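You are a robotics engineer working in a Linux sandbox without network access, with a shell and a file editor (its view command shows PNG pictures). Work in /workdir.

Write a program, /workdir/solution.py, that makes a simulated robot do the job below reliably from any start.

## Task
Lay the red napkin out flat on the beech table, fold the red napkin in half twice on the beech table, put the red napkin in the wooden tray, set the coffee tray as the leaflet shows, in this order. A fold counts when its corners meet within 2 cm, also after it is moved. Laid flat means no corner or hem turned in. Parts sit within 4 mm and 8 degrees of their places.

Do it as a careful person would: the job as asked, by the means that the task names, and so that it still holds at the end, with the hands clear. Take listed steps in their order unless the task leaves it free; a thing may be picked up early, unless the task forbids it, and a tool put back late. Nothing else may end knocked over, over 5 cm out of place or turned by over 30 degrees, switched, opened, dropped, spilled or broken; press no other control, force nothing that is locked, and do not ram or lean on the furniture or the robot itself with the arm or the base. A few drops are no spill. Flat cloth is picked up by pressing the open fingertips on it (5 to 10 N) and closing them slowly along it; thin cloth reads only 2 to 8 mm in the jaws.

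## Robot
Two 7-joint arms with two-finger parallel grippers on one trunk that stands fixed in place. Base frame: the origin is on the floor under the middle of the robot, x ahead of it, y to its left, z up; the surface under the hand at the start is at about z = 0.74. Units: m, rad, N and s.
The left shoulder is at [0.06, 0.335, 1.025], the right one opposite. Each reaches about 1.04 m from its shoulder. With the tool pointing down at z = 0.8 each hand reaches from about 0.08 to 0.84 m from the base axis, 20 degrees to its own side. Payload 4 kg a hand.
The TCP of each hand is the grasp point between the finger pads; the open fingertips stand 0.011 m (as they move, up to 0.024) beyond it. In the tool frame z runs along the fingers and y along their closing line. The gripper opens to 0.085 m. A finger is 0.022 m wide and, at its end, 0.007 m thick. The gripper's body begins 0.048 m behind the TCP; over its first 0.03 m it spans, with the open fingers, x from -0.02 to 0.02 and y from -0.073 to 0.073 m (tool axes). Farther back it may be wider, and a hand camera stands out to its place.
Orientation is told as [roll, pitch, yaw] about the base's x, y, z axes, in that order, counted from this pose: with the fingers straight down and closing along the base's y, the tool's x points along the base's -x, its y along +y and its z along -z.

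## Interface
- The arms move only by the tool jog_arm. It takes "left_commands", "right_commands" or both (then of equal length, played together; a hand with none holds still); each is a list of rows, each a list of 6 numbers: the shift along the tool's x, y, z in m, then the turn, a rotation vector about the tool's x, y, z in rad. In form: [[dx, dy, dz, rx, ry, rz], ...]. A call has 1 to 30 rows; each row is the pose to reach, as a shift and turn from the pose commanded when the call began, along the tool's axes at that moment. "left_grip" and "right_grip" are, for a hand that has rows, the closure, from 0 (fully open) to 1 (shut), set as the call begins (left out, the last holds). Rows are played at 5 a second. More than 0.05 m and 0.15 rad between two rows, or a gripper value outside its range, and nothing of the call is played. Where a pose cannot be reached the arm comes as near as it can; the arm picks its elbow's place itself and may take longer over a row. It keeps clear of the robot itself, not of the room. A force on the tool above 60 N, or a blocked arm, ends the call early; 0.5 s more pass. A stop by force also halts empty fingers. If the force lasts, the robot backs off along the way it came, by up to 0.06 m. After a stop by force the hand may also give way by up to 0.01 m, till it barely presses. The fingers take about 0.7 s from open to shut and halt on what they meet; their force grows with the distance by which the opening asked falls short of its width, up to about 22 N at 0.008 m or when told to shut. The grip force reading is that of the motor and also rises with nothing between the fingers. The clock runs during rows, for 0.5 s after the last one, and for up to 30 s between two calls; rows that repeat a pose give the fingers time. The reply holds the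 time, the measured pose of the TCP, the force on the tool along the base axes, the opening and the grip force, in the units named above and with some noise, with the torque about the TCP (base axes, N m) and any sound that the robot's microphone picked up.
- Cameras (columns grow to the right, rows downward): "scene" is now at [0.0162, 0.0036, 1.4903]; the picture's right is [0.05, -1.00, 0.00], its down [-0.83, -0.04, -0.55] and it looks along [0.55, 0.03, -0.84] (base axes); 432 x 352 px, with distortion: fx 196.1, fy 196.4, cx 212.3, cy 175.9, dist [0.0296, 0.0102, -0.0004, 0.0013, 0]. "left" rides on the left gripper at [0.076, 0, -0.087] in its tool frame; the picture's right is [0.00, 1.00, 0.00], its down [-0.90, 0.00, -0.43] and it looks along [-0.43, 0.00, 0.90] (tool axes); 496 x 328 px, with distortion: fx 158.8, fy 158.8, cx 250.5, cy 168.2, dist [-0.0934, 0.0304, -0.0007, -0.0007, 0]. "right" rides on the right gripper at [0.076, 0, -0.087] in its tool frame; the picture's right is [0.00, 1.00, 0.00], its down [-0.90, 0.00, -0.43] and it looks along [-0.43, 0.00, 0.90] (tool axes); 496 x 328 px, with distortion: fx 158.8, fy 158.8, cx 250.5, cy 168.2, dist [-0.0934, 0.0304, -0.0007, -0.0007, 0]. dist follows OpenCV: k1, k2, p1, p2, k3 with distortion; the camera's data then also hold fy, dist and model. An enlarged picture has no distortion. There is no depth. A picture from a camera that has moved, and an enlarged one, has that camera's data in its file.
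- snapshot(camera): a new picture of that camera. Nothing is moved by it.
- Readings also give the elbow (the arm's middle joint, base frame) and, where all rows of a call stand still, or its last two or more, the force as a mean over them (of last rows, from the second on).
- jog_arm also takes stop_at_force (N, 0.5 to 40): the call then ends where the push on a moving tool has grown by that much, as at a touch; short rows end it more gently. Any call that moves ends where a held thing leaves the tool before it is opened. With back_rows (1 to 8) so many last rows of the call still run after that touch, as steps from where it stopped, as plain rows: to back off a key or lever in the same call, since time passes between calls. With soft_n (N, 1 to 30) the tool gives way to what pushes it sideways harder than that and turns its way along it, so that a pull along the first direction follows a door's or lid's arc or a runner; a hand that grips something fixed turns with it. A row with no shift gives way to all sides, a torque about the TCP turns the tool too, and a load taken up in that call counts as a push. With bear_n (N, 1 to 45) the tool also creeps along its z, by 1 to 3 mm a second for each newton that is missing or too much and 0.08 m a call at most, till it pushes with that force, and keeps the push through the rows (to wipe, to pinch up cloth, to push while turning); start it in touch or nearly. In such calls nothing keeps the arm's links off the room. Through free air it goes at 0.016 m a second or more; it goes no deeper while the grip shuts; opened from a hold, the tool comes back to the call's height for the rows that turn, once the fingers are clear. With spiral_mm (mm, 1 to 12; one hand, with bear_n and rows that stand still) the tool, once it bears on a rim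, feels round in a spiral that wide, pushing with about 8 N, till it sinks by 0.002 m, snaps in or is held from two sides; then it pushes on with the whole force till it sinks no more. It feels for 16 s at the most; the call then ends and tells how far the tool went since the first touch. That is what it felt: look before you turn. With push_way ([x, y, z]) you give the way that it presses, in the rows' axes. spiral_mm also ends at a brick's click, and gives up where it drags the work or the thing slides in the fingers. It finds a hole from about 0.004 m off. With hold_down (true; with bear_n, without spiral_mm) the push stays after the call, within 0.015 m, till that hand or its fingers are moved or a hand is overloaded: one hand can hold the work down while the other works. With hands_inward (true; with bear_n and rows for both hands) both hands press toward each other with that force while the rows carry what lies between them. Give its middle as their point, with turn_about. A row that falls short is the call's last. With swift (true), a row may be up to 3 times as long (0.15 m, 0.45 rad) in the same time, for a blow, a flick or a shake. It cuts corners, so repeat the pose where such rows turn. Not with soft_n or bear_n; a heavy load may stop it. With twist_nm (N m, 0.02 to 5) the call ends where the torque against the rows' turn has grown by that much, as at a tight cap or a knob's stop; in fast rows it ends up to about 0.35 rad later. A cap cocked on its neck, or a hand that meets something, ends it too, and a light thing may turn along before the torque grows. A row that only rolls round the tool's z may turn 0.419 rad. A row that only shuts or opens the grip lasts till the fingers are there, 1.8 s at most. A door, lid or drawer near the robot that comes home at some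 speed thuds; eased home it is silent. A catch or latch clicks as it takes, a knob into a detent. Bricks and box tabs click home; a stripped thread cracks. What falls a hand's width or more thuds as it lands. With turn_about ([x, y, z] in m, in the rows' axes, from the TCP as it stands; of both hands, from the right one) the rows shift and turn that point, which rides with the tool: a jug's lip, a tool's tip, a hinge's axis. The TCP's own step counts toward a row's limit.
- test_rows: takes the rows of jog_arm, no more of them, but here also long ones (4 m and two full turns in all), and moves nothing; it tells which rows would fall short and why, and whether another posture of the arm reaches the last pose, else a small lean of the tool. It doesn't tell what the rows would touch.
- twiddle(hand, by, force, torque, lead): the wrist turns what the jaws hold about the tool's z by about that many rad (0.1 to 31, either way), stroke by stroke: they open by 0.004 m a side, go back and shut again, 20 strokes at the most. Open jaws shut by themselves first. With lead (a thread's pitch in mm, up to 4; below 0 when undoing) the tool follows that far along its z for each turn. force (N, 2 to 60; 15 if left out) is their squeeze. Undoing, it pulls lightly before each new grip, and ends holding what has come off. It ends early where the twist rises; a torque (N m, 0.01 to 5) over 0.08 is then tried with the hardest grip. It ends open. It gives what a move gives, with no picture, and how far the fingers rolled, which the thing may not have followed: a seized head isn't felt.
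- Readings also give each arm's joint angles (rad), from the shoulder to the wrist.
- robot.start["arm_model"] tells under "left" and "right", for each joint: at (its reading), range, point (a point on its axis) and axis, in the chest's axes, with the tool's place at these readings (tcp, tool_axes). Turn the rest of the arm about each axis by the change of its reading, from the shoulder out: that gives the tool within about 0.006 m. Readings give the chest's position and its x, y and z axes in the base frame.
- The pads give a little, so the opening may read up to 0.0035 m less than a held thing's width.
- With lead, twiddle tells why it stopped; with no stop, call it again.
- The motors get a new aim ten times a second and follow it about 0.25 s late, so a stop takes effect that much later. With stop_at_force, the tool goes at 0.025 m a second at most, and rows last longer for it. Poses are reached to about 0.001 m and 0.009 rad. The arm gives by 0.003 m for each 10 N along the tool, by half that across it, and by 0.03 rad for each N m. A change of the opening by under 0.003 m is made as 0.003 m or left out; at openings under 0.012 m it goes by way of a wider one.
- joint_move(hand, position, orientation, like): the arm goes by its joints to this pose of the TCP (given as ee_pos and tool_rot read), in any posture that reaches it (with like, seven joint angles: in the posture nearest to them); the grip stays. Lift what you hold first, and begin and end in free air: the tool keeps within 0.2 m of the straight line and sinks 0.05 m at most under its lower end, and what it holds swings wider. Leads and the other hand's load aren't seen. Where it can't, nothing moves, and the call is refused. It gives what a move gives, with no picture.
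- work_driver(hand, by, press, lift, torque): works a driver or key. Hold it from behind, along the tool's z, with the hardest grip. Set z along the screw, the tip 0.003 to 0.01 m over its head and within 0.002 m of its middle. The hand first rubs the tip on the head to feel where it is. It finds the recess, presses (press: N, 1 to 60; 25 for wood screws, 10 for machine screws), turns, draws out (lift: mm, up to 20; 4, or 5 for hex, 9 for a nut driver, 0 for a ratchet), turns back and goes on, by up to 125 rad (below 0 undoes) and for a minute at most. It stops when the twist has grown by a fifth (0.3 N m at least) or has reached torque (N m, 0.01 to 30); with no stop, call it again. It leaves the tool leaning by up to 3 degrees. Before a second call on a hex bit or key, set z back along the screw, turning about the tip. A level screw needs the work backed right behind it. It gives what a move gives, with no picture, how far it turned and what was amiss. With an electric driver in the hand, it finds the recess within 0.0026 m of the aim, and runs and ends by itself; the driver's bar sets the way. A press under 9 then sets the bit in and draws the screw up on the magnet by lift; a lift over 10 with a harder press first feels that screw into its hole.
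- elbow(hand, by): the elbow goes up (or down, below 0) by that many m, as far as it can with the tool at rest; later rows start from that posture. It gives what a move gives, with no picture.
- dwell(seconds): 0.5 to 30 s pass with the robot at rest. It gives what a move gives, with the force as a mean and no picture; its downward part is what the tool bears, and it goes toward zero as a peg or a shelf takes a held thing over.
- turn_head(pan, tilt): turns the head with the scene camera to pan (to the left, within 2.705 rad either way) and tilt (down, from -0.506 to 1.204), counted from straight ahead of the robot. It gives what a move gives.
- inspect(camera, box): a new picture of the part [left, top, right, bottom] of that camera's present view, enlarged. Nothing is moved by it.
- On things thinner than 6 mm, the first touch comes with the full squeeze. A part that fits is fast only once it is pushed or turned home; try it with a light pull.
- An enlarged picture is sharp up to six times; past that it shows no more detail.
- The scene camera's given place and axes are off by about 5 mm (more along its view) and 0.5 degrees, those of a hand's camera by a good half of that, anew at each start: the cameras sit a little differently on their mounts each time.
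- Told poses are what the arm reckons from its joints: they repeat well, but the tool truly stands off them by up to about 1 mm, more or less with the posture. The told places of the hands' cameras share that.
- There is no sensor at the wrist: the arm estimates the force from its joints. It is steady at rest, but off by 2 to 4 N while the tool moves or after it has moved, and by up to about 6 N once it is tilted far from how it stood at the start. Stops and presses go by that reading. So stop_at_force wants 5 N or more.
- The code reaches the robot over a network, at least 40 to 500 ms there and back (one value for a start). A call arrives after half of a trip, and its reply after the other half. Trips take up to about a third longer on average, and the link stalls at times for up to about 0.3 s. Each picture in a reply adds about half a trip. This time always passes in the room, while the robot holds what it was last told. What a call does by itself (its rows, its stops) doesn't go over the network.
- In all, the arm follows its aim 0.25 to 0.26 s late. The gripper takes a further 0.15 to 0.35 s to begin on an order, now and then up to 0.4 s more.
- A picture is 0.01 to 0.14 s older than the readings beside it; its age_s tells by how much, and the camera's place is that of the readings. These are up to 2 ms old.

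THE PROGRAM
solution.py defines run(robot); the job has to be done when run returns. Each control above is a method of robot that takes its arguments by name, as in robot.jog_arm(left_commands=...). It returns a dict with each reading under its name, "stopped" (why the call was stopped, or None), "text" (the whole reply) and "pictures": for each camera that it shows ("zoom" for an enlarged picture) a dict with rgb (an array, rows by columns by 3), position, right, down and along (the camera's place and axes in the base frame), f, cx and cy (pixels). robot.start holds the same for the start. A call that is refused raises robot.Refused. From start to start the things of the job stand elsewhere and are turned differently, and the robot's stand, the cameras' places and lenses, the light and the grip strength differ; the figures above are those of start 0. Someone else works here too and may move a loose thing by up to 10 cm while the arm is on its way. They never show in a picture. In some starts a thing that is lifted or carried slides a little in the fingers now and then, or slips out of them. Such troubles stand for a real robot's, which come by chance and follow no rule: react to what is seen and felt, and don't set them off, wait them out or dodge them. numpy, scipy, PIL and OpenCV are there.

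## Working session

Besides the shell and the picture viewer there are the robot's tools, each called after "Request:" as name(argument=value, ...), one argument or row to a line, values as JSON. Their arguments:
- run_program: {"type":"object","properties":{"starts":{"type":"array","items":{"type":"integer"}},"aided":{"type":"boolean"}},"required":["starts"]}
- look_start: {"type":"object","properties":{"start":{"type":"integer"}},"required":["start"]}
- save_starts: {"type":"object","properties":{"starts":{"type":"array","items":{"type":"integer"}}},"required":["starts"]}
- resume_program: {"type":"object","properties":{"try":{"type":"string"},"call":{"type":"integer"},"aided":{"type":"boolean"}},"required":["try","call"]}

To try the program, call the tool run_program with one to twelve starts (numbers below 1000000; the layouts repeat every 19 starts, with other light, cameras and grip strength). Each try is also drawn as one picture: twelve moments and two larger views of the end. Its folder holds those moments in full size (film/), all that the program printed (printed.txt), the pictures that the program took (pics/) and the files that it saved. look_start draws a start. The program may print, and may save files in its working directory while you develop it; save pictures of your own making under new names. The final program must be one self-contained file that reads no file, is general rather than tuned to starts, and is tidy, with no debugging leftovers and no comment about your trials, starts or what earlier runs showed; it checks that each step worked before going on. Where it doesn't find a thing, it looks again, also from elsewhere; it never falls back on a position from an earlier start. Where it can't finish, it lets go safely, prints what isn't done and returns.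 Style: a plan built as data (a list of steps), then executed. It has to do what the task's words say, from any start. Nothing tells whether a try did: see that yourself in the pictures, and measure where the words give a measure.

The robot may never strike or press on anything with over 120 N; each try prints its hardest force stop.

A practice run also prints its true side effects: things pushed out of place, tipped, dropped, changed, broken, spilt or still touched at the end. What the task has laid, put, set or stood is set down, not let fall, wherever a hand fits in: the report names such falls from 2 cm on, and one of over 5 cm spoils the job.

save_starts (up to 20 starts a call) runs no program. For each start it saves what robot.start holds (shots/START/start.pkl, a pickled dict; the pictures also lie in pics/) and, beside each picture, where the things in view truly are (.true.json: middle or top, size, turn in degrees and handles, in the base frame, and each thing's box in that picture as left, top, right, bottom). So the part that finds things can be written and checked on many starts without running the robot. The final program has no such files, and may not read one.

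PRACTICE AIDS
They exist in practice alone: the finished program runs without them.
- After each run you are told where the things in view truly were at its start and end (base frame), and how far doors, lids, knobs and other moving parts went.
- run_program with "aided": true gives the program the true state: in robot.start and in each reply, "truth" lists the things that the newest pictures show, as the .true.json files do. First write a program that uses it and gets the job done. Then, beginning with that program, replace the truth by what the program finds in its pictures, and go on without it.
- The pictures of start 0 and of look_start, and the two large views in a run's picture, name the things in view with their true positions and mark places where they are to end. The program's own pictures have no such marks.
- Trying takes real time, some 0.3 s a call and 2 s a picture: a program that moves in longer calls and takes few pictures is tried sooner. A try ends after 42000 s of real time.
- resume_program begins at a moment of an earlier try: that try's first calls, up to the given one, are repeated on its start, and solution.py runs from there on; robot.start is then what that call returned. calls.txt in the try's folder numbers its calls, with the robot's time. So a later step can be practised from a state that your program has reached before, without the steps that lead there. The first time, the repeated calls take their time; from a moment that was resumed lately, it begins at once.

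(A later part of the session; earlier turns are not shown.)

```bash
cd /workdir && wc -l src/* dev/* && cat src/10_core.py
```

```text
   344 src/10_core.py
   127 src/20_room.py
   181 src/30_clothvis.py
   116 src/35_job.py
   144 src/40_handling.py
   238 src/42_flatten.py
   137 src/45_fold.py
   234 src/50_partvis.py
   334 src/55_coffee.py
    81 dev/base.py
     5 dev/cal.pkl
    42 dev/cal.py
     9 dev/cs.py
    25 dev/cyc.py
    14 dev/draw.py
   120 dev/e2.py
    10 dev/e3.py
    45 dev/e4.py
    88 dev/e5.py
    80 dev/e6.py
    73 dev/e7.py
    78 dev/e8body.py
    10 dev/ec.py
    40 dev/fg.py
    24 dev/ik.py
     8 dev/k.py
    31 dev/k2.py
     4 dev/m.py
     3 dev/mk.sh
    68 dev/mock.py
    13 dev/mont.py
    38 dev/n1.py
    13 dev/near.py
    28 dev/pb.py
    24 dev/puck.py
    32 dev/rg.py
     2 dev/show.sh
    21 dev/t.py
    24 dev/tg.py
    15 dev/tops.py
    11 dev/tp.py
    12 dev/tp2.py
     8 dev/tp3.py
     2 dev/v.sh
    28 dev/vis.py
    61 dev/wrap.py
    51 dev/wrapc.py
    53 dev/x0.py
    19 dev/x1.py
    18 dev/zs.py
  3186 total
"""Flatten, fold and put away the napkin, then set the coffee tray as its leaflet shows."""
import copy
import itertools
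import re

import cv2
import numpy as np
from scipy import ndimage
from scipy.optimize import least_squares
from scipy.spatial.transform import Rotation

HANDS = ("left", "right")
SIDE = {"left": 1.0, "right": -1.0}
TABLE_Z = 0.74
FULL_GAP = 0.085
WRIST_BACK = 0.31        # from the TCP to the wrist's bend
WRIST_NEAREST = 0.262    # the elbow folds no further than this wrist-to-shoulder distance
WRIST_FARTHEST = 0.69
POSTURE = {"left": [-0.04, 0.6, -0.75, 1.34, 0.4, 1.36, 2.44],
           "right": [-0.34, 0.58, -1.0, 1.48, 0.49, 1.35, 2.44]}
FINGERS_DOWN = np.diag([-1.0, 1.0, -1.0])
# An open finger's end and its inner edge as the hand's camera sees them: from, to, and the way off the finger.
FINGER_EDGES = [((0.011, 0.0437, 0.008), (0.011, 0.0477, 0.008), (0, 0, 1)),
                ((-0.011, 0.0427, -0.014), (-0.011, 0.0427, 0.004), (0, -1, 0))]


class StepFailed(Exception):
    """A step that could not be brought off."""


# ---------------------------------------------------------------- geometry

def unit(angle):
    return np.array([np.cos(angle), np.sin(angle)])


def heading(v):
    return float(np.arctan2(v[1], v[0]))


def length(v):
    return np.linalg.norm(v, axis=-1)


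def direction(v):
    return np.asarray(v, float) / length(v)


def turned(v, angle):
    c, s = np.cos(angle), np.sin(angle)
    return np.asarray(v, float) @ np.array([[c, s], [-s, c]])


def wrap(angle, period=2 * np.pi):
    return (angle + period / 2) % period - period / 2


def at_height(xy, z):
    xy = np.asarray(xy, float)
    return np.concatenate([xy, np.broadcast_to(z, xy.shape[:-1])[..., None]], axis=-1)


def pose(xy, z, yaw, pitch=0.0, roll=0.0):
    """A tool pose. The yaw is not wrapped: it also tells which way the wrist is wound."""
    return np.array([xy[0], xy[1], z, roll, pitch, yaw], float)


def axes_of(tool):
    """The tool's x, y and z axes, as a matrix's columns."""
    (cr, cp, cy), (sr, sp, sy) = np.cos(tool[3:]).tolist(), np.sin(tool[3:]).tolist()
    return np.array([[-cy * cp, cy * sp * sr - sy * cr, -cy * sp * cr - sy * sr],
                     [-sy * cp, sy * sp * sr + cy * cr, cy * sr - sy * sp * cr],
                     [sp, cp * sr, -cp * cr]])


def pose_from(position, axes, near_yaw):
    angles = Rotation.from_matrix(axes @ FINGERS_DOWN).as_euler("xyz")
    return np.array([*position, *angles[:2], near_yaw + wrap(angles[2] - near_yaw)])


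def shifted(tool, dz=0.0, xy=(0.0, 0.0)):
    return tool + np.array([xy[0], xy[1], dz, 0, 0, 0])


def fingertip(gap):
    """How far the fingertips stand beyond the TCP at this opening."""
    return float(np.interp(gap, [0, 0.03, 0.05, 0.07, FULL_GAP], [0.0245, 0.0235, 0.0215, 0.0165, 0.011]))


def wrist_of(tool):
    return tool[:3] - WRIST_BACK * axes_of(tool)[:, 2]


def wrist_reach(hand, tool):
    """Distance from the shoulder to the wrist."""
    return float(length(wrist_of(tool) - [0.06, 0.335 * SIDE[hand], 1.025]))


def middle_yaw(hand, xy):
    """The tool's yaw that leaves the last joint most room, with the wrist over this place."""
    bearing = np.arctan2(SIDE[hand] * xy[1] - 0.335, xy[0] - 0.06)
    return SIDE[hand] * (2.75 + max(1.1 * bearing, -0.9))


def yaw_allowed(hand, tool):
    """Whether the last joint stays clear of its ends."""
    return abs(tool[5] - middle_yaw(hand, wrist_of(tool))) < 2.45 + 0.5 * abs(tool[3])


def beyond_reach(hand, tool):
    reach = wrist_reach(hand, tool)
    return max(WRIST_NEAREST - reach, reach - WRIST_FARTHEST, 0.0)


def leaned_into_reach(hand, tool):
    """The pose, pitched about the jaws' closing line as little as the arm's reach asks for."""
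    if not beyond_reach(hand, tool):
        return tool.copy()
    options = [tool + np.array([0, 0, 0, 0, lean, 0]) for lean in sorted(np.linspace(-0.3, 0.3, 21), key=abs)]
    return min(options, key=lambda option: beyond_reach(hand, option))


def lattice(moves, reach):
    """All sums of the moves, each taken from -reach to reach times."""
    counts = np.indices([2 * reach + 1] * len(moves)).reshape(len(moves), -1).T - reach
    return counts @ moves


# ---------------------------------------------------------------- pictures

class Picture:
    """A camera picture and its projection."""

    def __init__(self, data):
        self.rgb = data["rgb"]
        self.position = np.array(data["position"], float)
        self.axes = np.array([data["right"], data["down"], data["along"]], float)
        self.focal = np.array([data["f"], data.get("fy", data["f"])], float)
        self.centre = np.array([data["cx"], data["cy"]], float)
        self.dist = data.get("dist")

    def corrected(self, error):
        """The picture with its camera shifted and turned by this much, along the camera's own axes."""
        picture = copy.copy(self)
        picture.position = self.position + error[:3] @ self.axes
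        picture.axes = Rotation.from_rotvec(error[3:]).as_matrix().T @ self.axes
        return picture

    def project(self, points):
        local = (np.asarray(points, float) - self.position) @ self.axes.T
        depth = np.maximum(local[..., 2], 1e-3)
        x, y = local[..., 0] / depth, local[..., 1] / depth
        if self.dist is not None:
            k1, k2, p1, p2, k3 = self.dist
            r = x * x + y * y
            gain = 1 + r * (k1 + r * (k2 + r * k3))
            x, y = (x * gain + 2 * p1 * x * y + p2 * (r + 2 * x * x),
                    y * gain + p1 * (r + 2 * y * y) + 2 * p2 * x * y)
        return np.stack([x, y], axis=-1) * self.focal + self.centre

    def holds(self, pixels):
        rows, columns = self.rgb.shape[:2]
        return np.all((pixels >= 0) & (pixels <= [columns - 1, rows - 1]), axis=-1)


def sample(image, pixels):
    """The image, interpolated at an array of (column, row) places."""
    flat = np.asarray(pixels, np.float32).reshape(-1, 2)
    grid = np.concatenate([flat, np.zeros((-len(flat) % 1024, 2), np.float32)]).reshape(-1, 1024, 2)
    values = cv2.remap(image, grid, None, cv2.INTER_LINEAR, borderMode=cv2.BORDER_REPLICATE)
    return values.reshape(-1, *image.shape[2:])[:len(flat)].reshape(np.shape(pixels)[:-1] + image.shape[2:])


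class TopView:
    """A picture redrawn as a map of a level plane: x runs up it and y to its left."""

    def __init__(self, picture, low, high, step=0.001, z=TABLE_Z + 0.002):
        self.high, self.step = np.array(high, float), step
        rows, columns = np.round((self.high - low) / step).astype(int)
        self.xy = self.place(np.stack(np.meshgrid(np.arange(columns), np.arange(rows)), axis=-1))
        pixels = picture.project(at_height(self.xy, z))
        self.seen = picture.holds(pixels)
        self.rgb = cv2.GaussianBlur(sample(picture.rgb, pixels).astype(np.float32), (0, 0), 0.7) + 4
        self.red = np.log(self.rgb[..., 0] / self.rgb[..., 1])
        self.yellow = np.log(self.rgb[..., 1] / self.rgb[..., 2])

    def place(self, pixels):
        return self.high - np.asarray(pixels, float)[..., ::-1] * self.step

    def pixel(self, xy):
        return ((self.high - xy) / self.step)[..., ::-1]

    def at(self, image, xy):
        return sample(image.astype(np.float32), self.pixel(xy))


def correlation(a, b):
    a, b = np.ravel(a) - np.mean(a), np.ravel(b) - np.mean(b)
    return float(a @ b / (length(a) * length(b) + 1e-9))


# ---------------------------------------------------------------- the robot

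class Rig:
    """The arms and cameras, worked by absolute poses in the base frame."""

    def __init__(self, robot):
        self.robot = robot
        self.reply = robot.start
        self.aim = {hand: pose((0, 0), 0, 0) for hand in HANDS}
        self.resync()
        self.lens = {}
        self.camera_error = {name: np.zeros(6) for name in (*HANDS, "scene")}

    def resync(self):
        for hand in HANDS:
            angles = self.reply[hand + "_joint angles"]
            bearing = np.arctan2(SIDE[hand] * self.reply[hand + "_ee_pos"][1] - 0.335,
                                 self.reply[hand + "_ee_pos"][0] - 0.06)
            self.aim[hand][5] = SIDE[hand] * (2.9 + 1.1 * bearing - angles[6])
            self.aim[hand] = self.measured(hand)

    def measured(self, hand):
        tool = np.array(list(self.reply[hand + "_ee_pos"]) + list(self.reply[hand + "_tool_rot"]), float)
        tool[5] = self.aim[hand][5] + wrap(tool[5] - self.aim[hand][5])
        return tool

    def gap(self, hand):
        return self.reply[hand + "_finger_gap"]

    def force(self, hand):
        return np.array(self.reply[hand + "_contact_force"])

    def move(self, paths, gaps=None, speed=0.22, spin=0.7, rest=0, go_on=False, **options):
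        """Lead each hand through its waypoints, in step with the other. Tells whether all rows ran.

        With go_on, the move is carried on if a held thing leaves a hand on the way.
        """
        paths = {hand: np.atleast_2d(path) for hand, path in paths.items()}
        rows = {hand: [self.aim[hand]] for hand in paths}
        for leg in range(len(next(iter(paths.values())))):
            steps = {hand: paths[hand][leg] - rows[hand][-1] for hand in paths}
            seconds = max(max(length(d[:3]) / speed, length(d[3:]) / spin) for d in steps.values())
            count = max(1, int(np.ceil(5 * seconds - 1e-6)))
            for hand in paths:
                rows[hand] += [rows[hand][-1] + steps[hand] * (i + 1) / count for i in range(count)]
        rows = {hand: np.array(r[1:] + r[-1:] * rest) for hand, r in rows.items()}
        if speed > 0.24 or spin > 0.72:
            options["swift"] = True
        while len(next(iter(rows.values()))):
            count = min(self._rows_that_fit(hand, r) for hand, r in rows.items())
            if not self._play({hand: r[:count] for hand, r in rows.items()}, gaps or {}, options):
                lost = re.search(r"row (\d+).*left the tool", self.reply["stopped"] or "")
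                if not (lost and go_on):
                    return False
                left_over = {hand: r[min(int(lost[1]), len(r) - 1):] for hand, r in rows.items()}
                return self.move(left_over, None, speed, spin, go_on=True, **options)
            rows, gaps = {hand: r[count:] for hand, r in rows.items()}, None
        return True

    def _rows_that_fit(self, hand, rows):
        too_far = np.flatnonzero(length(rows[:30, 3:] - self.aim[hand][3:]) > 3.0)
        return too_far[0] if len(too_far) else min(30, len(rows))

    def _play(self, rows, gaps, options):
        call = dict(options)
        for hand, tools in rows.items():
            origin, frame = self.aim[hand][:3], axes_of(self.aim[hand])
            call[hand + "_commands"] = [
                [*map(float, (tool[:3] - origin) @ frame),
                 *map(float, Rotation.from_matrix(frame.T @ axes_of(tool)).as_rotvec())] for tool in tools]
            if hand in gaps:
                call[hand + "_grip"] = float(np.clip(1 - gaps[hand] / FULL_GAP, 0, 1))
        self.reply = self.robot.jog_arm(**call)
        cut_short = bool(self.reply["stopped"]) or "out of reach" in self.reply["text"]
        for hand, tools in rows.items():
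            self.aim[hand] = tools[-1].copy()
            off = self.measured(hand) - self.aim[hand]
            if cut_short or "bear_n" in options or length(off[:3]) > 0.004 or length(off[3:]) > 0.03:
                self.aim[hand] = self.measured(hand)
        return not cut_short

    def dash(self, paths, gaps=None):
        """A quick move of empty hands through free air."""
        return self.move(paths, gaps, speed=0.5, spin=2.0, rest=1, go_on=True)

    def stay(self, hands, gap=None, rows=1, **options):
        """Stand still, to work the fingers or to press."""
        gaps = None if gap is None else dict.fromkeys(hands, gap)
        return self.move({hand: self.aim[hand] for hand in hands}, gaps, rest=rows - 1, **options)

    def wound_up(self, hand):
        """Whether the arm has strayed into a posture that leaves its joints little room."""
        angles = self.reply[hand + "_joint angles"]
        return angles[1] < 0 or angles[5] < 0 or np.abs(angles)[[0, 2, 4]].max() > 2.2

    def repose(self, hand, tool):
        """Go by the joints into the arm's usual posture."""
        self.reply = self.robot.joint_move(hand=hand, position=[float(v) for v in tool[:3]],
                                           orientation=[float(wrap(v)) for v in tool[3:]], like=POSTURE[hand])
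        self.resync()

    def snapshot(self, camera):
        picture = Picture(self.robot.snapshot(camera=camera)["pictures"][camera]).corrected(self.camera_error[camera])
        self.lens[camera] = picture, self._mount(camera)
        return picture

    def _mount(self, camera):
        tool = self.measured(camera) if camera in HANDS else np.zeros(6)
        return tool[:3], axes_of(tool)

    def enlarge(self, camera, points):
        """An enlarged picture that holds these points."""
        if camera not in self.lens:
            self.snapshot(camera)
        lens, (origin_then, axes_then) = self.lens[camera]
        origin, axes = self._mount(camera)
        pixels = lens.project(origin_then + (points - origin) @ axes @ axes_then.T)
        size = np.array(lens.rgb.shape[1::-1])
        low = np.clip(np.floor(pixels.min(axis=0)) - 2, 0, size - 20)
        high = np.clip(np.ceil(pixels.max(axis=0)) + 2, low + 20, size)
        reply = self.robot.inspect(camera=camera, box=[int(v) for v in (*low, *high)])
        return Picture(reply["pictures"]["zoom"]).corrected(self.camera_error[camera])

    def gauge_by_fingers(self, hand):
        """Learn how a hand's camera sits on its mount from where it shows the open fingers' edges."""
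        picture, tool = self.snapshot(hand), self.measured(hand)
        red = np.log(cv2.GaussianBlur(picture.rgb[..., 0].astype(np.float32), (0, 0), 0.6) + 40)
        edges = [(np.linspace(first, last, 6) * (1, side, 1), 0.0008 * np.array(outward) * (1, side, 1))
                 for first, last, outward in FINGER_EDGES for side in (1, -1)]
        inner, outer = (tool[:3] + np.concatenate([points + sense * outward for points, outward in edges]) @ axes_of(tool).T
                        for sense in (-1, 1))
        error = np.zeros(3)
        for step, reach in ((0.001, 12), (0.00025, 4)):
            errors = error + lattice(np.eye(3) * step, reach)
            dark, light = (sample(red, picture.project(points - (errors @ picture.axes)[:, None]))
                           for points in (inner, outer))
            scores = np.sqrt(np.maximum(light - dark, 0)).mean(axis=1)
            error = errors[np.argmax(scores)]
        if scores.max() > 0.5 and length(error[:2]) < 0.008:
            self.camera_error[hand][:3] += error

    def level_head(self):
        self.reply = self.robot.turn_head(pan=0.0, tilt=1.0)
```

```bash
cd /workdir && cat src/20_room.py src/30_clothvis.py
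```

```text
# ---------------------------------------------------------------- seeing the table

class Box:
    """A rectangle on the table. Its yaw is the heading of its first side."""

    def __init__(self, centre, yaw, size):
        self.centre, self.yaw, self.size = np.array(centre, float), float(yaw), np.array(size, float)

    def place(self, local):
        return self.centre + turned(local, self.yaw)

    def local(self, xy):
        return turned(xy - self.centre, -self.yaw)

    def corners(self):
        return self.place(self.size / 2 * [(1, 1), (-1, 1), (-1, -1), (1, -1)])

    def outside_by(self, xy):
        return np.max(np.abs(self.local(xy)) - self.size / 2, axis=-1)


def best_box(view, feature, size, yaws, front_only=False):
    """The rectangle of this size in which the feature most exceeds that of its surround, and by how much."""
    reach = int((length(size) / 2 + 0.03) / view.step)
    offsets = -np.moveaxis(np.mgrid[-reach:reach + 1, -reach:reach + 1], 0, -1) * view.step
    found = []
    for yaw in yaws:
        shape = Box((0, 0), yaw, size)
        outside = shape.outside_by(offsets)
        inner = np.clip(0.5 - outside / view.step, 0, 1) * (1 + 2 * (outside > -0.02))
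        outer = np.clip(0.5 + outside / view.step, 0, 1) * (outside < 0.02)
        if front_only:
            outer *= shape.local(offsets)[..., 1] < 0
        kernel = inner / inner.sum() - outer / outer.sum()
        response = cv2.filter2D(feature.astype(np.float32), -1, kernel.astype(np.float32),
                                borderType=cv2.BORDER_CONSTANT)
        _, score, _, pixel = cv2.minMaxLoc(response)
        found.append((score, Box(view.place(pixel), yaw, size)))
    return max(found, key=lambda option: option[0])


def first_fall(places, profile, by):
    """The first of the places at which the profile has dropped by so much within three steps."""
    return float(places[3 + np.argmax(np.append(profile[:-4] - profile[3:-1], np.inf) > by)])


def tones(view, wood):
    """How much redder, yellower and lighter than the bare wood each place is."""
    return [channel - np.median(channel[wood & view.seen])
            for channel in (view.red, view.yellow, np.log(view.rgb[..., 1]))]


# For each thing: the size and the height of its outline, and its colour as a function of the tones.
OUTLINES = {
    "crockery tray": ((0.27, 0.19), 0.006, lambda red, yellow, light: (-red - 0.2) / 0.15 * (light < 0.3)),
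    "wooden tray": ((0.245, 0.245), 0.018,
                    lambda red, yellow, light: (red - 0.3 * np.clip(light, -0.5, 0.5) - 0.04) / 0.2 * (yellow > -0.05)),
    "leaflet": ((0.42, 0.02), 0.005, lambda red, yellow, light: (-yellow - 0.08) / 0.1 * np.clip(light / 0.2, 0, 1)),
    "coffee tray": ((0.25, 0.15), 0.007,
                    lambda red, yellow, light: np.maximum((yellow - 0.03) / 0.2, (light - 0.3) / 0.15)),
}


class Room:
    """Where the table's edges, the three trays and the leaflet are."""

    def __init__(self, picture):
        low, high = (0.1, -0.8), (0.9, 0.72)
        view = TopView(picture, low, high, 0.004, TABLE_Z)
        x, y = view.xy[..., 0], view.xy[..., 1]
        middle = (x > 0.28) & (x < 0.62) & (np.abs(y) < 0.55)
        _, yellow, light = tones(view, middle)
        near, aside = x[:, 0] < 0.33, y[0] > 0.4
        self.front = first_fall(x[near, 0], np.median(light[near][:, np.abs(y[0]) < 0.5], axis=1), 0.22) + 0.006
        tint = np.median(yellow[(x[:, 0] > 0.4) & (x[:, 0] < 0.9)][:, aside], axis=0)
        self.left = first_fall(y[0, aside][::-1], tint[::-1], 0.12) - 0.004
        self.things = {}
        for name, (_, height, _) in OUTLINES.items():
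            view = TopView(picture, low, high, 0.004, TABLE_Z + height)
            if not self._find(name, view, middle, np.radians(np.arange(-134, -45, 2))):
                raise StepFailed(f"the {name} is not to be seen")

    def _find(self, name, view, wood, yaws):
        size, _, colour = OUTLINES[name]
        free = view.seen & self.on_table(view.xy, -0.02) & (self.clearance(view.xy, but=name) > -0.005)
        if name == "leaflet":
            free &= (view.xy[..., 0] > self.front + 0.2) & (np.abs(view.xy[..., 1]) < 0.5)
        elif "leaflet" in self.things:
            free &= view.xy[..., 0] < self.back(view.xy[..., 1])
        feature = np.clip(colour(*tones(view, wood)), 0, 1) * free
        score, box = best_box(view, feature, np.array(size), yaws, front_only=name == "leaflet")
        if score > 0.25:
            self.things[name] = Box(box.place((0, 0.09)), box.yaw, (0.42, 0.2)) if name == "leaflet" else box
        return score > 0.25

    def find_again(self, name, picture):
        """Bring a tray's place up to date from a nearer picture. Tells whether it shows there."""
        box = self.things[name]
        view = TopView(picture, box.centre - 0.3, box.centre + 0.3, 0.0025, TABLE_Z + OUTLINES[name][1])
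        wood = self.on_table(view.xy) & (self.clearance(view.xy) > 0.01)
        return self._find(name, view, wood, box.yaw + np.radians(np.arange(-30, 31, 1.5)))

    def shift(self, offset):
        self.front, self.left = self.front + offset[0], self.left + offset[1]
        for box in self.things.values():
            box.centre += offset

    def on_table(self, xy, margin=0.0):
        return (xy[..., 0] > self.front + margin) & (xy[..., 1] < self.left - margin)

    def clearance(self, xy, but=None):
        """How far these points are from the trays and the leaflet."""
        return np.min([np.ones(np.shape(xy)[:-1])]
                      + [box.outside_by(xy) for name, box in self.things.items() if name != but], axis=0)

    def free_sides(self):
        """The least and the greatest y of the free strip between the trays."""
        return (max(self.things[name].corners()[:, 1].max() for name in ("coffee tray", "crockery tray")),
                self.things["wooden tray"].corners()[:, 1].min())

    def back(self, y):
        """The x of the leaflet's foot line at this y."""
        leaflet = self.things["leaflet"]
        foot = leaflet.place((0, -0.1))
        return foot[0] + (y - foot[1]) / np.tan(leaflet.yaw)


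# ---------------------------------------------------------------- seeing the napkin

NAPKIN = 0.295
CHECK_PERIOD = 0.03425
STRIPE_WIDTH = 0.0145
FIRST_STRIPE = (0.006, 0.020)   # from a hem to the middle of its first red stripe: two hems of each kind


def stripes(distance, first):
    off = np.abs(wrap(distance - first, CHECK_PERIOD))
    return np.clip((STRIPE_WIDTH / 2 - off) / 0.004 + 0.5, 0, 1)


def gingham(across, along):
    """Redness of the check pattern where these two stripe profiles cross."""
    return (0.17 * np.add.outer(across, along) + 0.34 * np.outer(across, along)).astype(np.float32)


class Corner:
    """A true corner of the napkin, lying open on the table."""

    def __init__(self, xy, legs, kinds, score, index):
        self.xy, self.legs, self.score, self.index = xy, legs, score, index
        self.parity = sum(kinds) % 2    # neighbouring corners differ in this


class Cloth:
    """The napkin's outline in a top view, with the hems and corners that its pattern confirms."""

    def __init__(self, view, allowed):
        self.view = view
        usable = view.seen & allowed
        tint = view.yellow - 0.2 * view.red
        wood = (tint > np.percentile(tint[usable], 90) - 0.13) & usable
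        wood_tint, wood_red = np.median(tint[wood]), np.median(view.red[wood])
        bright = view.rgb[..., 0] > 0.3 * np.median(view.rgb[..., 0][wood])
        checks = (view.red > wood_red + 0.4) & (tint < wood_tint - 0.1) & bright & usable
        mask = (tint < wood_tint - 0.125) & (view.red > wood_red - 0.55) & bright & usable
        mask = ndimage.binary_opening(mask | checks, np.ones((3, 3)))
        labels, count = ndimage.label(mask)
        votes = np.bincount(labels[checks], minlength=count + 1)
        votes[0] = 0
        self.found = votes.max() * view.step ** 2 > 4e-5
        if not self.found:
            return
        self.mask = ndimage.binary_fill_holes(labels == votes.argmax())
        self.area = self.mask.sum() * view.step ** 2
        self.middle = view.xy[self.mask].mean(axis=0)
        self.redness = (1 - np.exp(-view.red)).astype(np.float32)
        self._trace_outline(usable)
        self.hem = self._hem_scores() > 0.72
        self.corners = self._find_corners()

    def _trace_outline(self, usable):
        """Outline points 1 mm apart, counterclockwise, with their inward normals."""
        contours = cv2.findContours(self.mask.astype(np.uint8), cv2.RETR_EXTERNAL, cv2.CHAIN_APPROX_NONE)[0]
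        points = self.view.place(max(contours, key=len)[:, 0])
        points = ndimage.gaussian_filter1d(points, 1.0, axis=0, mode="wrap")
        if cv2.contourArea(points.astype(np.float32), True) < 0:
            points = points[::-1]
        points = np.vstack([points, points[:1]])
        run = np.concatenate([[0], np.cumsum(length(np.diff(points, axis=0)))])
        even = np.arange(0, run[-1], 0.001)
        self.outline = np.stack([np.interp(even, run, points[:, k]) for k in (0, 1)], axis=1)
        tangent = ndimage.gaussian_filter1d(self.outline, 6, axis=0, order=1, mode="wrap")
        self.normal = turned(tangent / length(tangent)[:, None], np.pi / 2)
        self.cut = self.view.at(ndimage.binary_erosion(usable, iterations=3), self.outline) < 0.5

    def _hem_scores(self):
        """For each outline point, how well the pattern beside it fits a hem rather than a fold."""
        depth, along = np.arange(2, 31) * 0.001, np.arange(-18, 19) * 0.001
        strip = self.view.at(self.redness, self.outline[:, None] + self.normal[:, None] * depth[:, None])
        strip = np.pad(strip, ((18, 18), (0, 0)), mode="wrap")
        scores = [cv2.matchTemplate(strip, gingham(stripes(along, phase), stripes(depth, first)),
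                                    cv2.TM_CCOEFF_NORMED)[:, 0]
                  for first in FIRST_STRIPE for phase in np.arange(16) * CHECK_PERIOD / 16]
        return np.where(self.cut, 0, np.max(scores, axis=0))

    def _find_corners(self):
        outline, count = self.outline, len(self.outline)
        ahead, behind = np.roll(outline, -15, axis=0) - outline, np.roll(outline, 15, axis=0) - outline
        angle = (np.arctan2(behind[:, 1], behind[:, 0]) - np.arctan2(ahead[:, 1], ahead[:, 0])) % (2 * np.pi)
        sharpest = (angle == ndimage.minimum_filter1d(angle, 21, mode="wrap")) & (angle < 2.2) & ~self.cut
        depth = np.arange(2, 36) * 0.001
        corners = []
        for index in np.flatnonzero(sharpest):
            legs = []
            for sense in (1, -1):
                points = outline[(index + sense * np.arange(4, 28)) % count]
                axis = np.linalg.svd(points - points.mean(axis=0), full_matrices=False)[2][0]
                legs.append((points.mean(axis=0), axis * np.sign(axis @ (points[-1] - points[0]))))
            (a, u), (b, v) = legs
            if abs(u @ v) > 0.55:
                continue
            xy = a + u * np.linalg.solve(np.column_stack([u, -v]), b - a)[0]
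            if length(xy - outline[index]) > 0.006:
                continue
            patch = self.view.at(self.redness, xy + depth[:, None, None] * u + depth[None, :, None] * v)
            score, kinds = max(
                (correlation(patch, gingham(stripes(depth, FIRST_STRIPE[i]), stripes(depth, FIRST_STRIPE[j]))), (i, j))
                for i in (0, 1) for j in (0, 1))
            if score > 0.72:
                corners.append(Corner(xy, (u, v), kinds, score, index))
        return corners

    def hem_runs(self):
        """Stretches of the outline that are one hem, as (first index, number of points)."""
        count = len(self.outline)
        hem = ndimage.minimum_filter1d(ndimage.maximum_filter1d(self.hem, 25, mode="wrap"), 25, mode="wrap")
        for corner in self.corners:
            hem[(corner.index + np.arange(-30, 31)) % count] = True
        bend = np.sum(np.roll(self.normal, 9, axis=0) * np.roll(self.normal, -9, axis=0), axis=1)
        for corner in self.corners:
            bend[(corner.index + np.arange(-22, 23)) % count] = 1
        hem &= bend > 0.8
        hem[[corner.index for corner in self.corners]] = False
        starts = np.flatnonzero(hem & ~np.roll(hem, 1))
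        return [(int(first), int(np.argmin(np.roll(hem, -first)))) for first in starts]

    def weave_at(self, xy):
        """The heading of the checks about these places, to within a quarter turn."""
        down, right = np.gradient(cv2.GaussianBlur(self.redness, (0, 0), 1.5))
        slope = down + 1j * right
        votes = slope ** 4 / (np.abs(slope) ** 2 + 1e-9) * ndimage.binary_erosion(self.mask, iterations=4)
        real, imaginary = (self.view.at(cv2.GaussianBlur(part, (0, 0), 12), xy) for part in (votes.real, votes.imag))
        return np.arctan2(imaginary, real) / 4

    def quadrangle(self):
        """The outline's four outermost points: far left, near left, near right and far right."""
        yaw = wrap(np.radians(cv2.minAreaRect((1000 * self.outline).astype(np.float32))[2]), np.pi / 2)
        return self.outline[np.argmax(self.outline @ unit(yaw + np.pi / 4 + np.pi / 2 * np.arange(4)), axis=0)]

    def frame(self):
        """Where the lines through the outline's four sides meet: the corners, as they would be if none were turned in."""
        ends = np.roll(self.quadrangle(), -1, axis=0)
        lines = []
        for first, last in zip(self.quadrangle(), ends):
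            along, aside = turned(self.outline - first, -heading(last - first)).T
            on_side = (np.abs(along / length(last - first) - 0.5) < 0.42) & (np.abs(aside) < 0.04)
            if on_side.sum() < 10:
                return self.quadrangle()
            vx, vy, x, y = cv2.fitLine((1000 * self.outline[on_side]).astype(np.float32), cv2.DIST_L1, 0, 0.01, 0.01).ravel()
            lines.append((-vy, vx, (vx * y - vy * x) / 1000))
        pairs = np.stack([lines, np.roll(lines, 1, axis=0)], axis=1).astype(float)
        return np.array([np.linalg.lstsq(pair[:, :2], pair[:, 2], rcond=None)[0] for pair in pairs])

    def sides(self):
        """The lengths of the frame's left, near, right and far sides."""
        corners = self.frame()
        return length(np.roll(corners, -1, axis=0) - corners)

    def bulge(self):
        """How far the outline strays from the frame."""
        polygon = (1000 * self.frame()).astype(np.float32)
        return max(abs(cv2.pointPolygonTest(polygon, point, True)) for point in (1000 * self.outline[::4]).tolist()) / 1000

    def blunted(self):
        """By how much the outline falls short of each corner of the frame."""
        corners = self.frame()
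        outward = corners - corners.mean(axis=0)
        outward /= length(outward)[:, None]
        return np.sum(corners * outward, axis=1) - (self.outline @ outward.T).max(axis=0)

    def edge_towards(self, xy, way):
        """Where a line from this place in this direction leaves the cloth."""
        ahead, aside = turned(self.outline - xy, -heading(way)).T
        return xy + way * ahead[np.abs(aside) < max(0.01, 2 * np.abs(aside).min())].max()

    def _features(self):
        silhouette = cv2.GaussianBlur(self.mask.astype(np.float32), (0, 0), 2)
        return np.dstack([silhouette, 1.2 * self.redness, self.view.yellow]).astype(np.float32)

    def shift_to(self, other, xy):
        """How far the part about this place lies elsewhere in another picture, and how alike the two are."""
        offsets = -np.moveaxis(np.mgrid[-40:41, -40:41], 0, -1) * other.view.step
        likeness = cv2.matchTemplate(other._features(), self.view.at(self._features(), xy + offsets), cv2.TM_CCOEFF_NORMED)
        shifts = other.view.xy[40:-40, 40:-40] - xy
        best = np.unravel_index(np.argmax(likeness - 2 * (length(shifts) > CHECK_PERIOD / 2)), likeness.shape)
        return shifts[best], float(likeness[best])
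```

```bash
cd /workdir && cat src/35_job.py src/40_handling.py
```

```text
# ---------------------------------------------------------------- getting ready, and the wooden tray

HOVER_Z = 0.87
RIM_MIDDLE = 0.1165      # from the wooden tray's centre
STRIP_WIDTH = 0.50       # the free strip wanted for spreading the napkin


class Job:
    """The robot and what it knows of the table."""

    def __init__(self, robot):
        self.rig = Rig(robot)
        self.room = None
        self.tray_shift = np.zeros(2)    # how far the robot itself has slid the wooden tray
        self.misses = 0                  # pinches in a row that did not get the napkin
        self.chance = np.random.default_rng(0)
        self.parts = {}
        self.parts_set = []

    def park(self, right_y, left_y):
        """Raise both hands and take them to the sides of the scene camera's view."""
        rig, paths = self.rig, {}
        for hand, y in (("left", left_y), ("right", right_y)):
            tool = rig.aim[hand]
            paths[hand] = [pose(tool[:2], max(tool[2], 0.92), tool[5]), pose((0.42, y), 1.02, SIDE[hand] * np.pi / 2)]
        rig.dash(paths)
        for hand in HANDS:
            if rig.wound_up(hand):
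                rig.repose(hand, shifted(rig.aim[hand], 0.04))

    def park_left_hand(self):
        tool = self.rig.aim["left"]
        if tool[1] < 0.3 or tool[2] < 0.95:
            self.rig.dash({"left": [shifted(tool, max(0.92 - tool[2], 0)), pose((0.42, 0.40), 1.02, np.pi / 2)]})

    def park_beside_strip(self):
        right, left = self.room.free_sides()
        self.park(min(right - 0.06, -0.28), max(left + 0.06, 0.28))

    def strip_middle(self):
        """The y at which the napkin is laid out."""
        right, left = self.room.free_sides()
        return float(np.clip(0.0, right + 0.21, max(left - 0.21, right + 0.21)))


def survey(job):
    """Bring the arms into their usual posture and find the things on the table."""
    rig = job.rig
    for hand in HANDS:
        if np.abs(np.subtract(rig.reply[hand + "_joint angles"], POSTURE[hand])).max() > 1.5:
            rig.repose(hand, pose((0.45, 0.27 * SIDE[hand]), 1.05, 0.0))
    rig.level_head()
    rig.dash({"left": pose((0.42, 0.40), 1.08, np.pi / 2), "right": pose((0.42, -0.45), 1.08, -np.pi / 2)})
    for hand in HANDS:
        rig.gauge_by_fingers(hand)
    scene = rig.snapshot("scene")
    job.room = room = Room(scene)
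    from_afar = room.things["wooden tray"]
    near = look_at_wooden_tray(job)
    offset = near.centre - from_afar.centre
    if length(offset) < 0.035:
        room.things["wooden tray"] = from_afar
        room.shift(offset)
        rig.camera_error["scene"][:3] = scene.axes @ at_height(offset, 0.0)
    room.things["wooden tray"] = near


def look_at_wooden_tray(job):
    for height in (1.06, 1.11):
        job.rig.dash({"left": pose(job.room.things["wooden tray"].centre + (0, 0.06), height, np.pi / 2)})
        if job.room.find_again("wooden tray", job.rig.snapshot("left")):
            return job.room.things["wooden tray"]
    raise StepFailed("the wooden tray is not to be seen")


def slide_wooden_tray(job, shift):
    """Take the tray by the middle of its left rim and slide it, till it has been slid by this much in all."""
    rig, room = job.rig, job.room
    for _ in range(6):
        tray = room.things["wooden tray"]
        if length(shift - job.tray_shift) < 0.012:
            return
        outward = np.pi / 2 + wrap(tray.yaw, np.pi / 2)
        grip = pose(tray.centre + RIM_MIDDLE * unit(outward), 0.776, outward + np.pi / 2)
        rig.dash({"left": shifted(grip, 0.25)}, {"left": 0.045})
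        if not room.find_again("wooden tray", rig.snapshot("left")):
            look_at_wooden_tray(job)
        if length(room.things["wooden tray"].centre - tray.centre) > 0.012:
            continue
        rig.move({"left": shifted(grip, 0.03)}, rest=1)
        if rig.move({"left": grip}, speed=0.025, stop_at_force=8):
            rig.stay(["left"], gap=0.0)
            if 0.002 < rig.gap("left") < 0.02:
                rig.move({"left": shifted(grip, xy=shift - job.tray_shift)}, speed=0.15, rest=1)
                way = rig.aim["left"][:2] - grip[:2]
                job.tray_shift += way
                room.things["wooden tray"] = Box(tray.centre + way, tray.yaw, tray.size)
            rig.stay(["left"], gap=0.04)
        rig.move({"left": shifted(rig.aim["left"], 0.08)}, go_on=True)
        look_at_wooden_tray(job)
    raise StepFailed("the wooden tray would not slide")


def make_room(job):
    """Slide the wooden tray aside, as far as spreading the napkin needs."""
    room = job.room
    right, left = room.free_sides()
    way = min(STRIP_WIDTH - (left - right), room.left - 0.01 - room.things["wooden tray"].corners()[:, 1].max())
    if way > 0.03:
        slide_wooden_tray(job, job.tray_shift + (0, way))


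def return_wooden_tray(job):
    slide_wooden_tray(job, np.zeros(2))


# ---------------------------------------------------------------- handling the napkin

SHUT_TIP = fingertip(0.0)
HELD_GAP = 0.001         # the jaws read less than this when they are empty
RIDGE_INSET = 0.016      # from a hem to a pinch whose ridge runs away from that hem
RIDGE_OFFSET = 0.0255    # from a hem to a pinch whose ridge runs along that hem

# Discs that cover a hand seen from above: how far ahead of the TCP, how far aside, and the radius.
HAND_DISCS = np.array([(0, 0, 0.055), (-0.075, 0, 0.035), (0, 0.05, 0.022), (0, -0.05, 0.022)])


class Pinch:
    """A place to take the napkin by, and the heading of the ridge that the jaws raise there."""

    def __init__(self, spot, ridge, opening, lean=(0.0, 0.0)):
        self.spot, self.ridge, self.opening, self.lean = spot, ridge, opening, lean

    def tool(self, hand, height):
        """The pose with the open fingertips this high over the place."""
        z = TABLE_Z + height + fingertip(self.opening) - SHUT_TIP
        return within_reach(hand, fingertips_at(self.spot, z, self.ridge, self.lean))


def fingertips_at(xy, z, yaw, lean=(0.0, 0.0)):
    """The pose that brings the shut fingertips here, with the hand leaning over by this vector of angles."""
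    ahead, aside = turned(lean, -yaw)
    tool = pose(xy, z, yaw, ahead, -aside)
    tool[:3] -= SHUT_TIP * axes_of(tool)[:, 2]
    return tool


def within_reach(hand, tool):
    """The pose, leaned about its fingertips if the arm's reach asks for it."""
    leaned = leaned_into_reach(hand, tool)
    leaned[:3] += SHUT_TIP * (axes_of(tool)[:, 2] - axes_of(leaned)[:, 2])
    leaned[2] += 0.011 * abs(leaned[4] - tool[4])
    return leaned


def hand_discs(tool):
    return tool[:2] + turned(HAND_DISCS[:, :2], tool[5])


def awkwardness(room, hand, tool):
    """How ill a pose near the table suits an arm, and how near it comes to the leaflet."""
    x, y = hand_discs(tool).T
    return (3 * (not yaw_allowed(hand, tool)) + 60 * beyond_reach(hand, tool) + abs(tool[4])
            + 60 * max((x + HAND_DISCS[:, 2] - room.back(y)).max() - 0.015, 0))


def crowding(first, second):
    """By how much the two hands or their wrists would overlap."""
    radii = HAND_DISCS[:, 2]
    overlap = radii[:, None] + radii - length(hand_discs(first)[:, None] - hand_discs(second))
    return max(overlap.max(), 0.125 - length(wrist_of(first) - wrist_of(second)), 0)


def see_cloth(job, picture, low, high, in_tray=False):
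    room, view = job.room, TopView(picture, low, high)
    allowed = room.on_table(view.xy, 0.002) & (room.clearance(view.xy, "wooden tray" if in_tray else None) > 0.004)
    return Cloth(view, allowed & (view.xy[..., 0] < room.back(view.xy[..., 1]) - 0.006))


def look_at_napkin(job):
    """The napkin as the scene camera shows it, with the hands out of the way."""
    room = job.room
    job.park_beside_strip()
    right, left = room.free_sides()
    for margin in (0.02, 0.3):
        low = (room.front - 0.01, right - margin)
        high = (max(room.back(right), room.back(left)), left + margin)
        picture = job.rig.enlarge("scene", at_height([low, high, (low[0], high[1]), (high[0], low[1])], TABLE_Z))
        cloth = see_cloth(job, picture, low, high, in_tray=margin > 0.1)
        if cloth.found and cloth.area > 0.005:
            return cloth
    raise StepFailed("the napkin is not to be seen")


def follow(job, waypoints, **options):
    """Lead the hands through these sets of poses, also if the cloth leaves one of them on the way."""
    return job.rig.move({hand: [tools[hand] for tools in waypoints] for hand in waypoints[0]}, go_on=True, **options)


def holding(job, hands):
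    return [hand for hand in hands if job.rig.gap(hand) > HELD_GAP]


def approach(job, cloth, pinches):
    """Hover over the pinches and correct them by the hands' own cameras. Tells whether the napkin is still there."""
    rig = job.rig
    hover = {hand: pinch.tool(hand, 0.105) for hand, pinch in pinches.items()}
    rig.dash({hand: [pose(0.7 * rig.aim[hand][:2] + 0.3 * tool[:2], 0.97, tool[5]), shifted(tool, 0.03), tool]
              for hand, tool in hover.items()}, {hand: pinch.opening for hand, pinch in pinches.items()})
    for hand, pinch in pinches.items():
        if length(rig.aim[hand][:3] - hover[hand][:3]) > 0.01:
            return False
        near = see_cloth(job, rig.snapshot(hand), pinch.spot - 0.11, pinch.spot + 0.11, in_tray=True)
        shift, likeness = cloth.shift_to(near, pinch.spot) if near.found else (0.0, 0.0)
        if likeness > 0.55:
            pinch.spot = pinch.spot + shift
        elif job.misses < 2:
            return False
    return True


def slack_for(pinches):
    """How far each hand goes toward the other before closing, so that the jaws need not stretch the cloth."""
    if len(pinches) == 1:
        return dict.fromkeys(pinches, np.zeros(2))
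    line = direction(pinches["left"].spot - pinches["right"].spot)
    return {hand: -SIDE[hand] * line * pinch.opening / 2 * abs(line @ unit(pinch.ridge + np.pi / 2))
            for hand, pinch in pinches.items()}


def press_and_close(job, pinches, force):
    rig, slack = job.rig, slack_for(pinches)
    rig.move({hand: pinch.tool(hand, 0.005) for hand, pinch in pinches.items()}, speed=0.14)
    rig.move({hand: [rig.aim[hand]] * 3 + [shifted(rig.aim[hand], xy=slack[hand])] for hand in pinches},
             speed=0.04, bear_n=force)
    rig.stay(pinches, gap=0.0, rows=4, bear_n=force)


def take(job, cloth, pinches, force=7):
    """Pinch the napkin at these places. Tells whether every hand holds it; if not, none is left on it."""
    if approach(job, cloth, pinches):
        press_and_close(job, pinches, force)
        if len(holding(job, pinches)) == len(pinches):
            job.misses = 0
            return True
        let_go(job, {hand: pinch.opening for hand, pinch in pinches.items()},
               {hand: -slack for hand, slack in slack_for(pinches).items()})
    job.misses += 1
    return False


def let_go(job, openings, sweeps):
    """Open the fingers while they rest on the cloth and sweep it, which smooths the pinched ridge out again."""
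    rig = job.rig
    rig.stay(openings, rows=2, bear_n=4)
    rig.move({hand: shifted(rig.aim[hand], xy=sweeps[hand]) for hand in openings}, openings,
             speed=0.04, rest=2, go_on=True, bear_n=4)
    rig.move({hand: shifted(rig.aim[hand], 0.06) for hand in openings}, speed=0.15, go_on=True)
```

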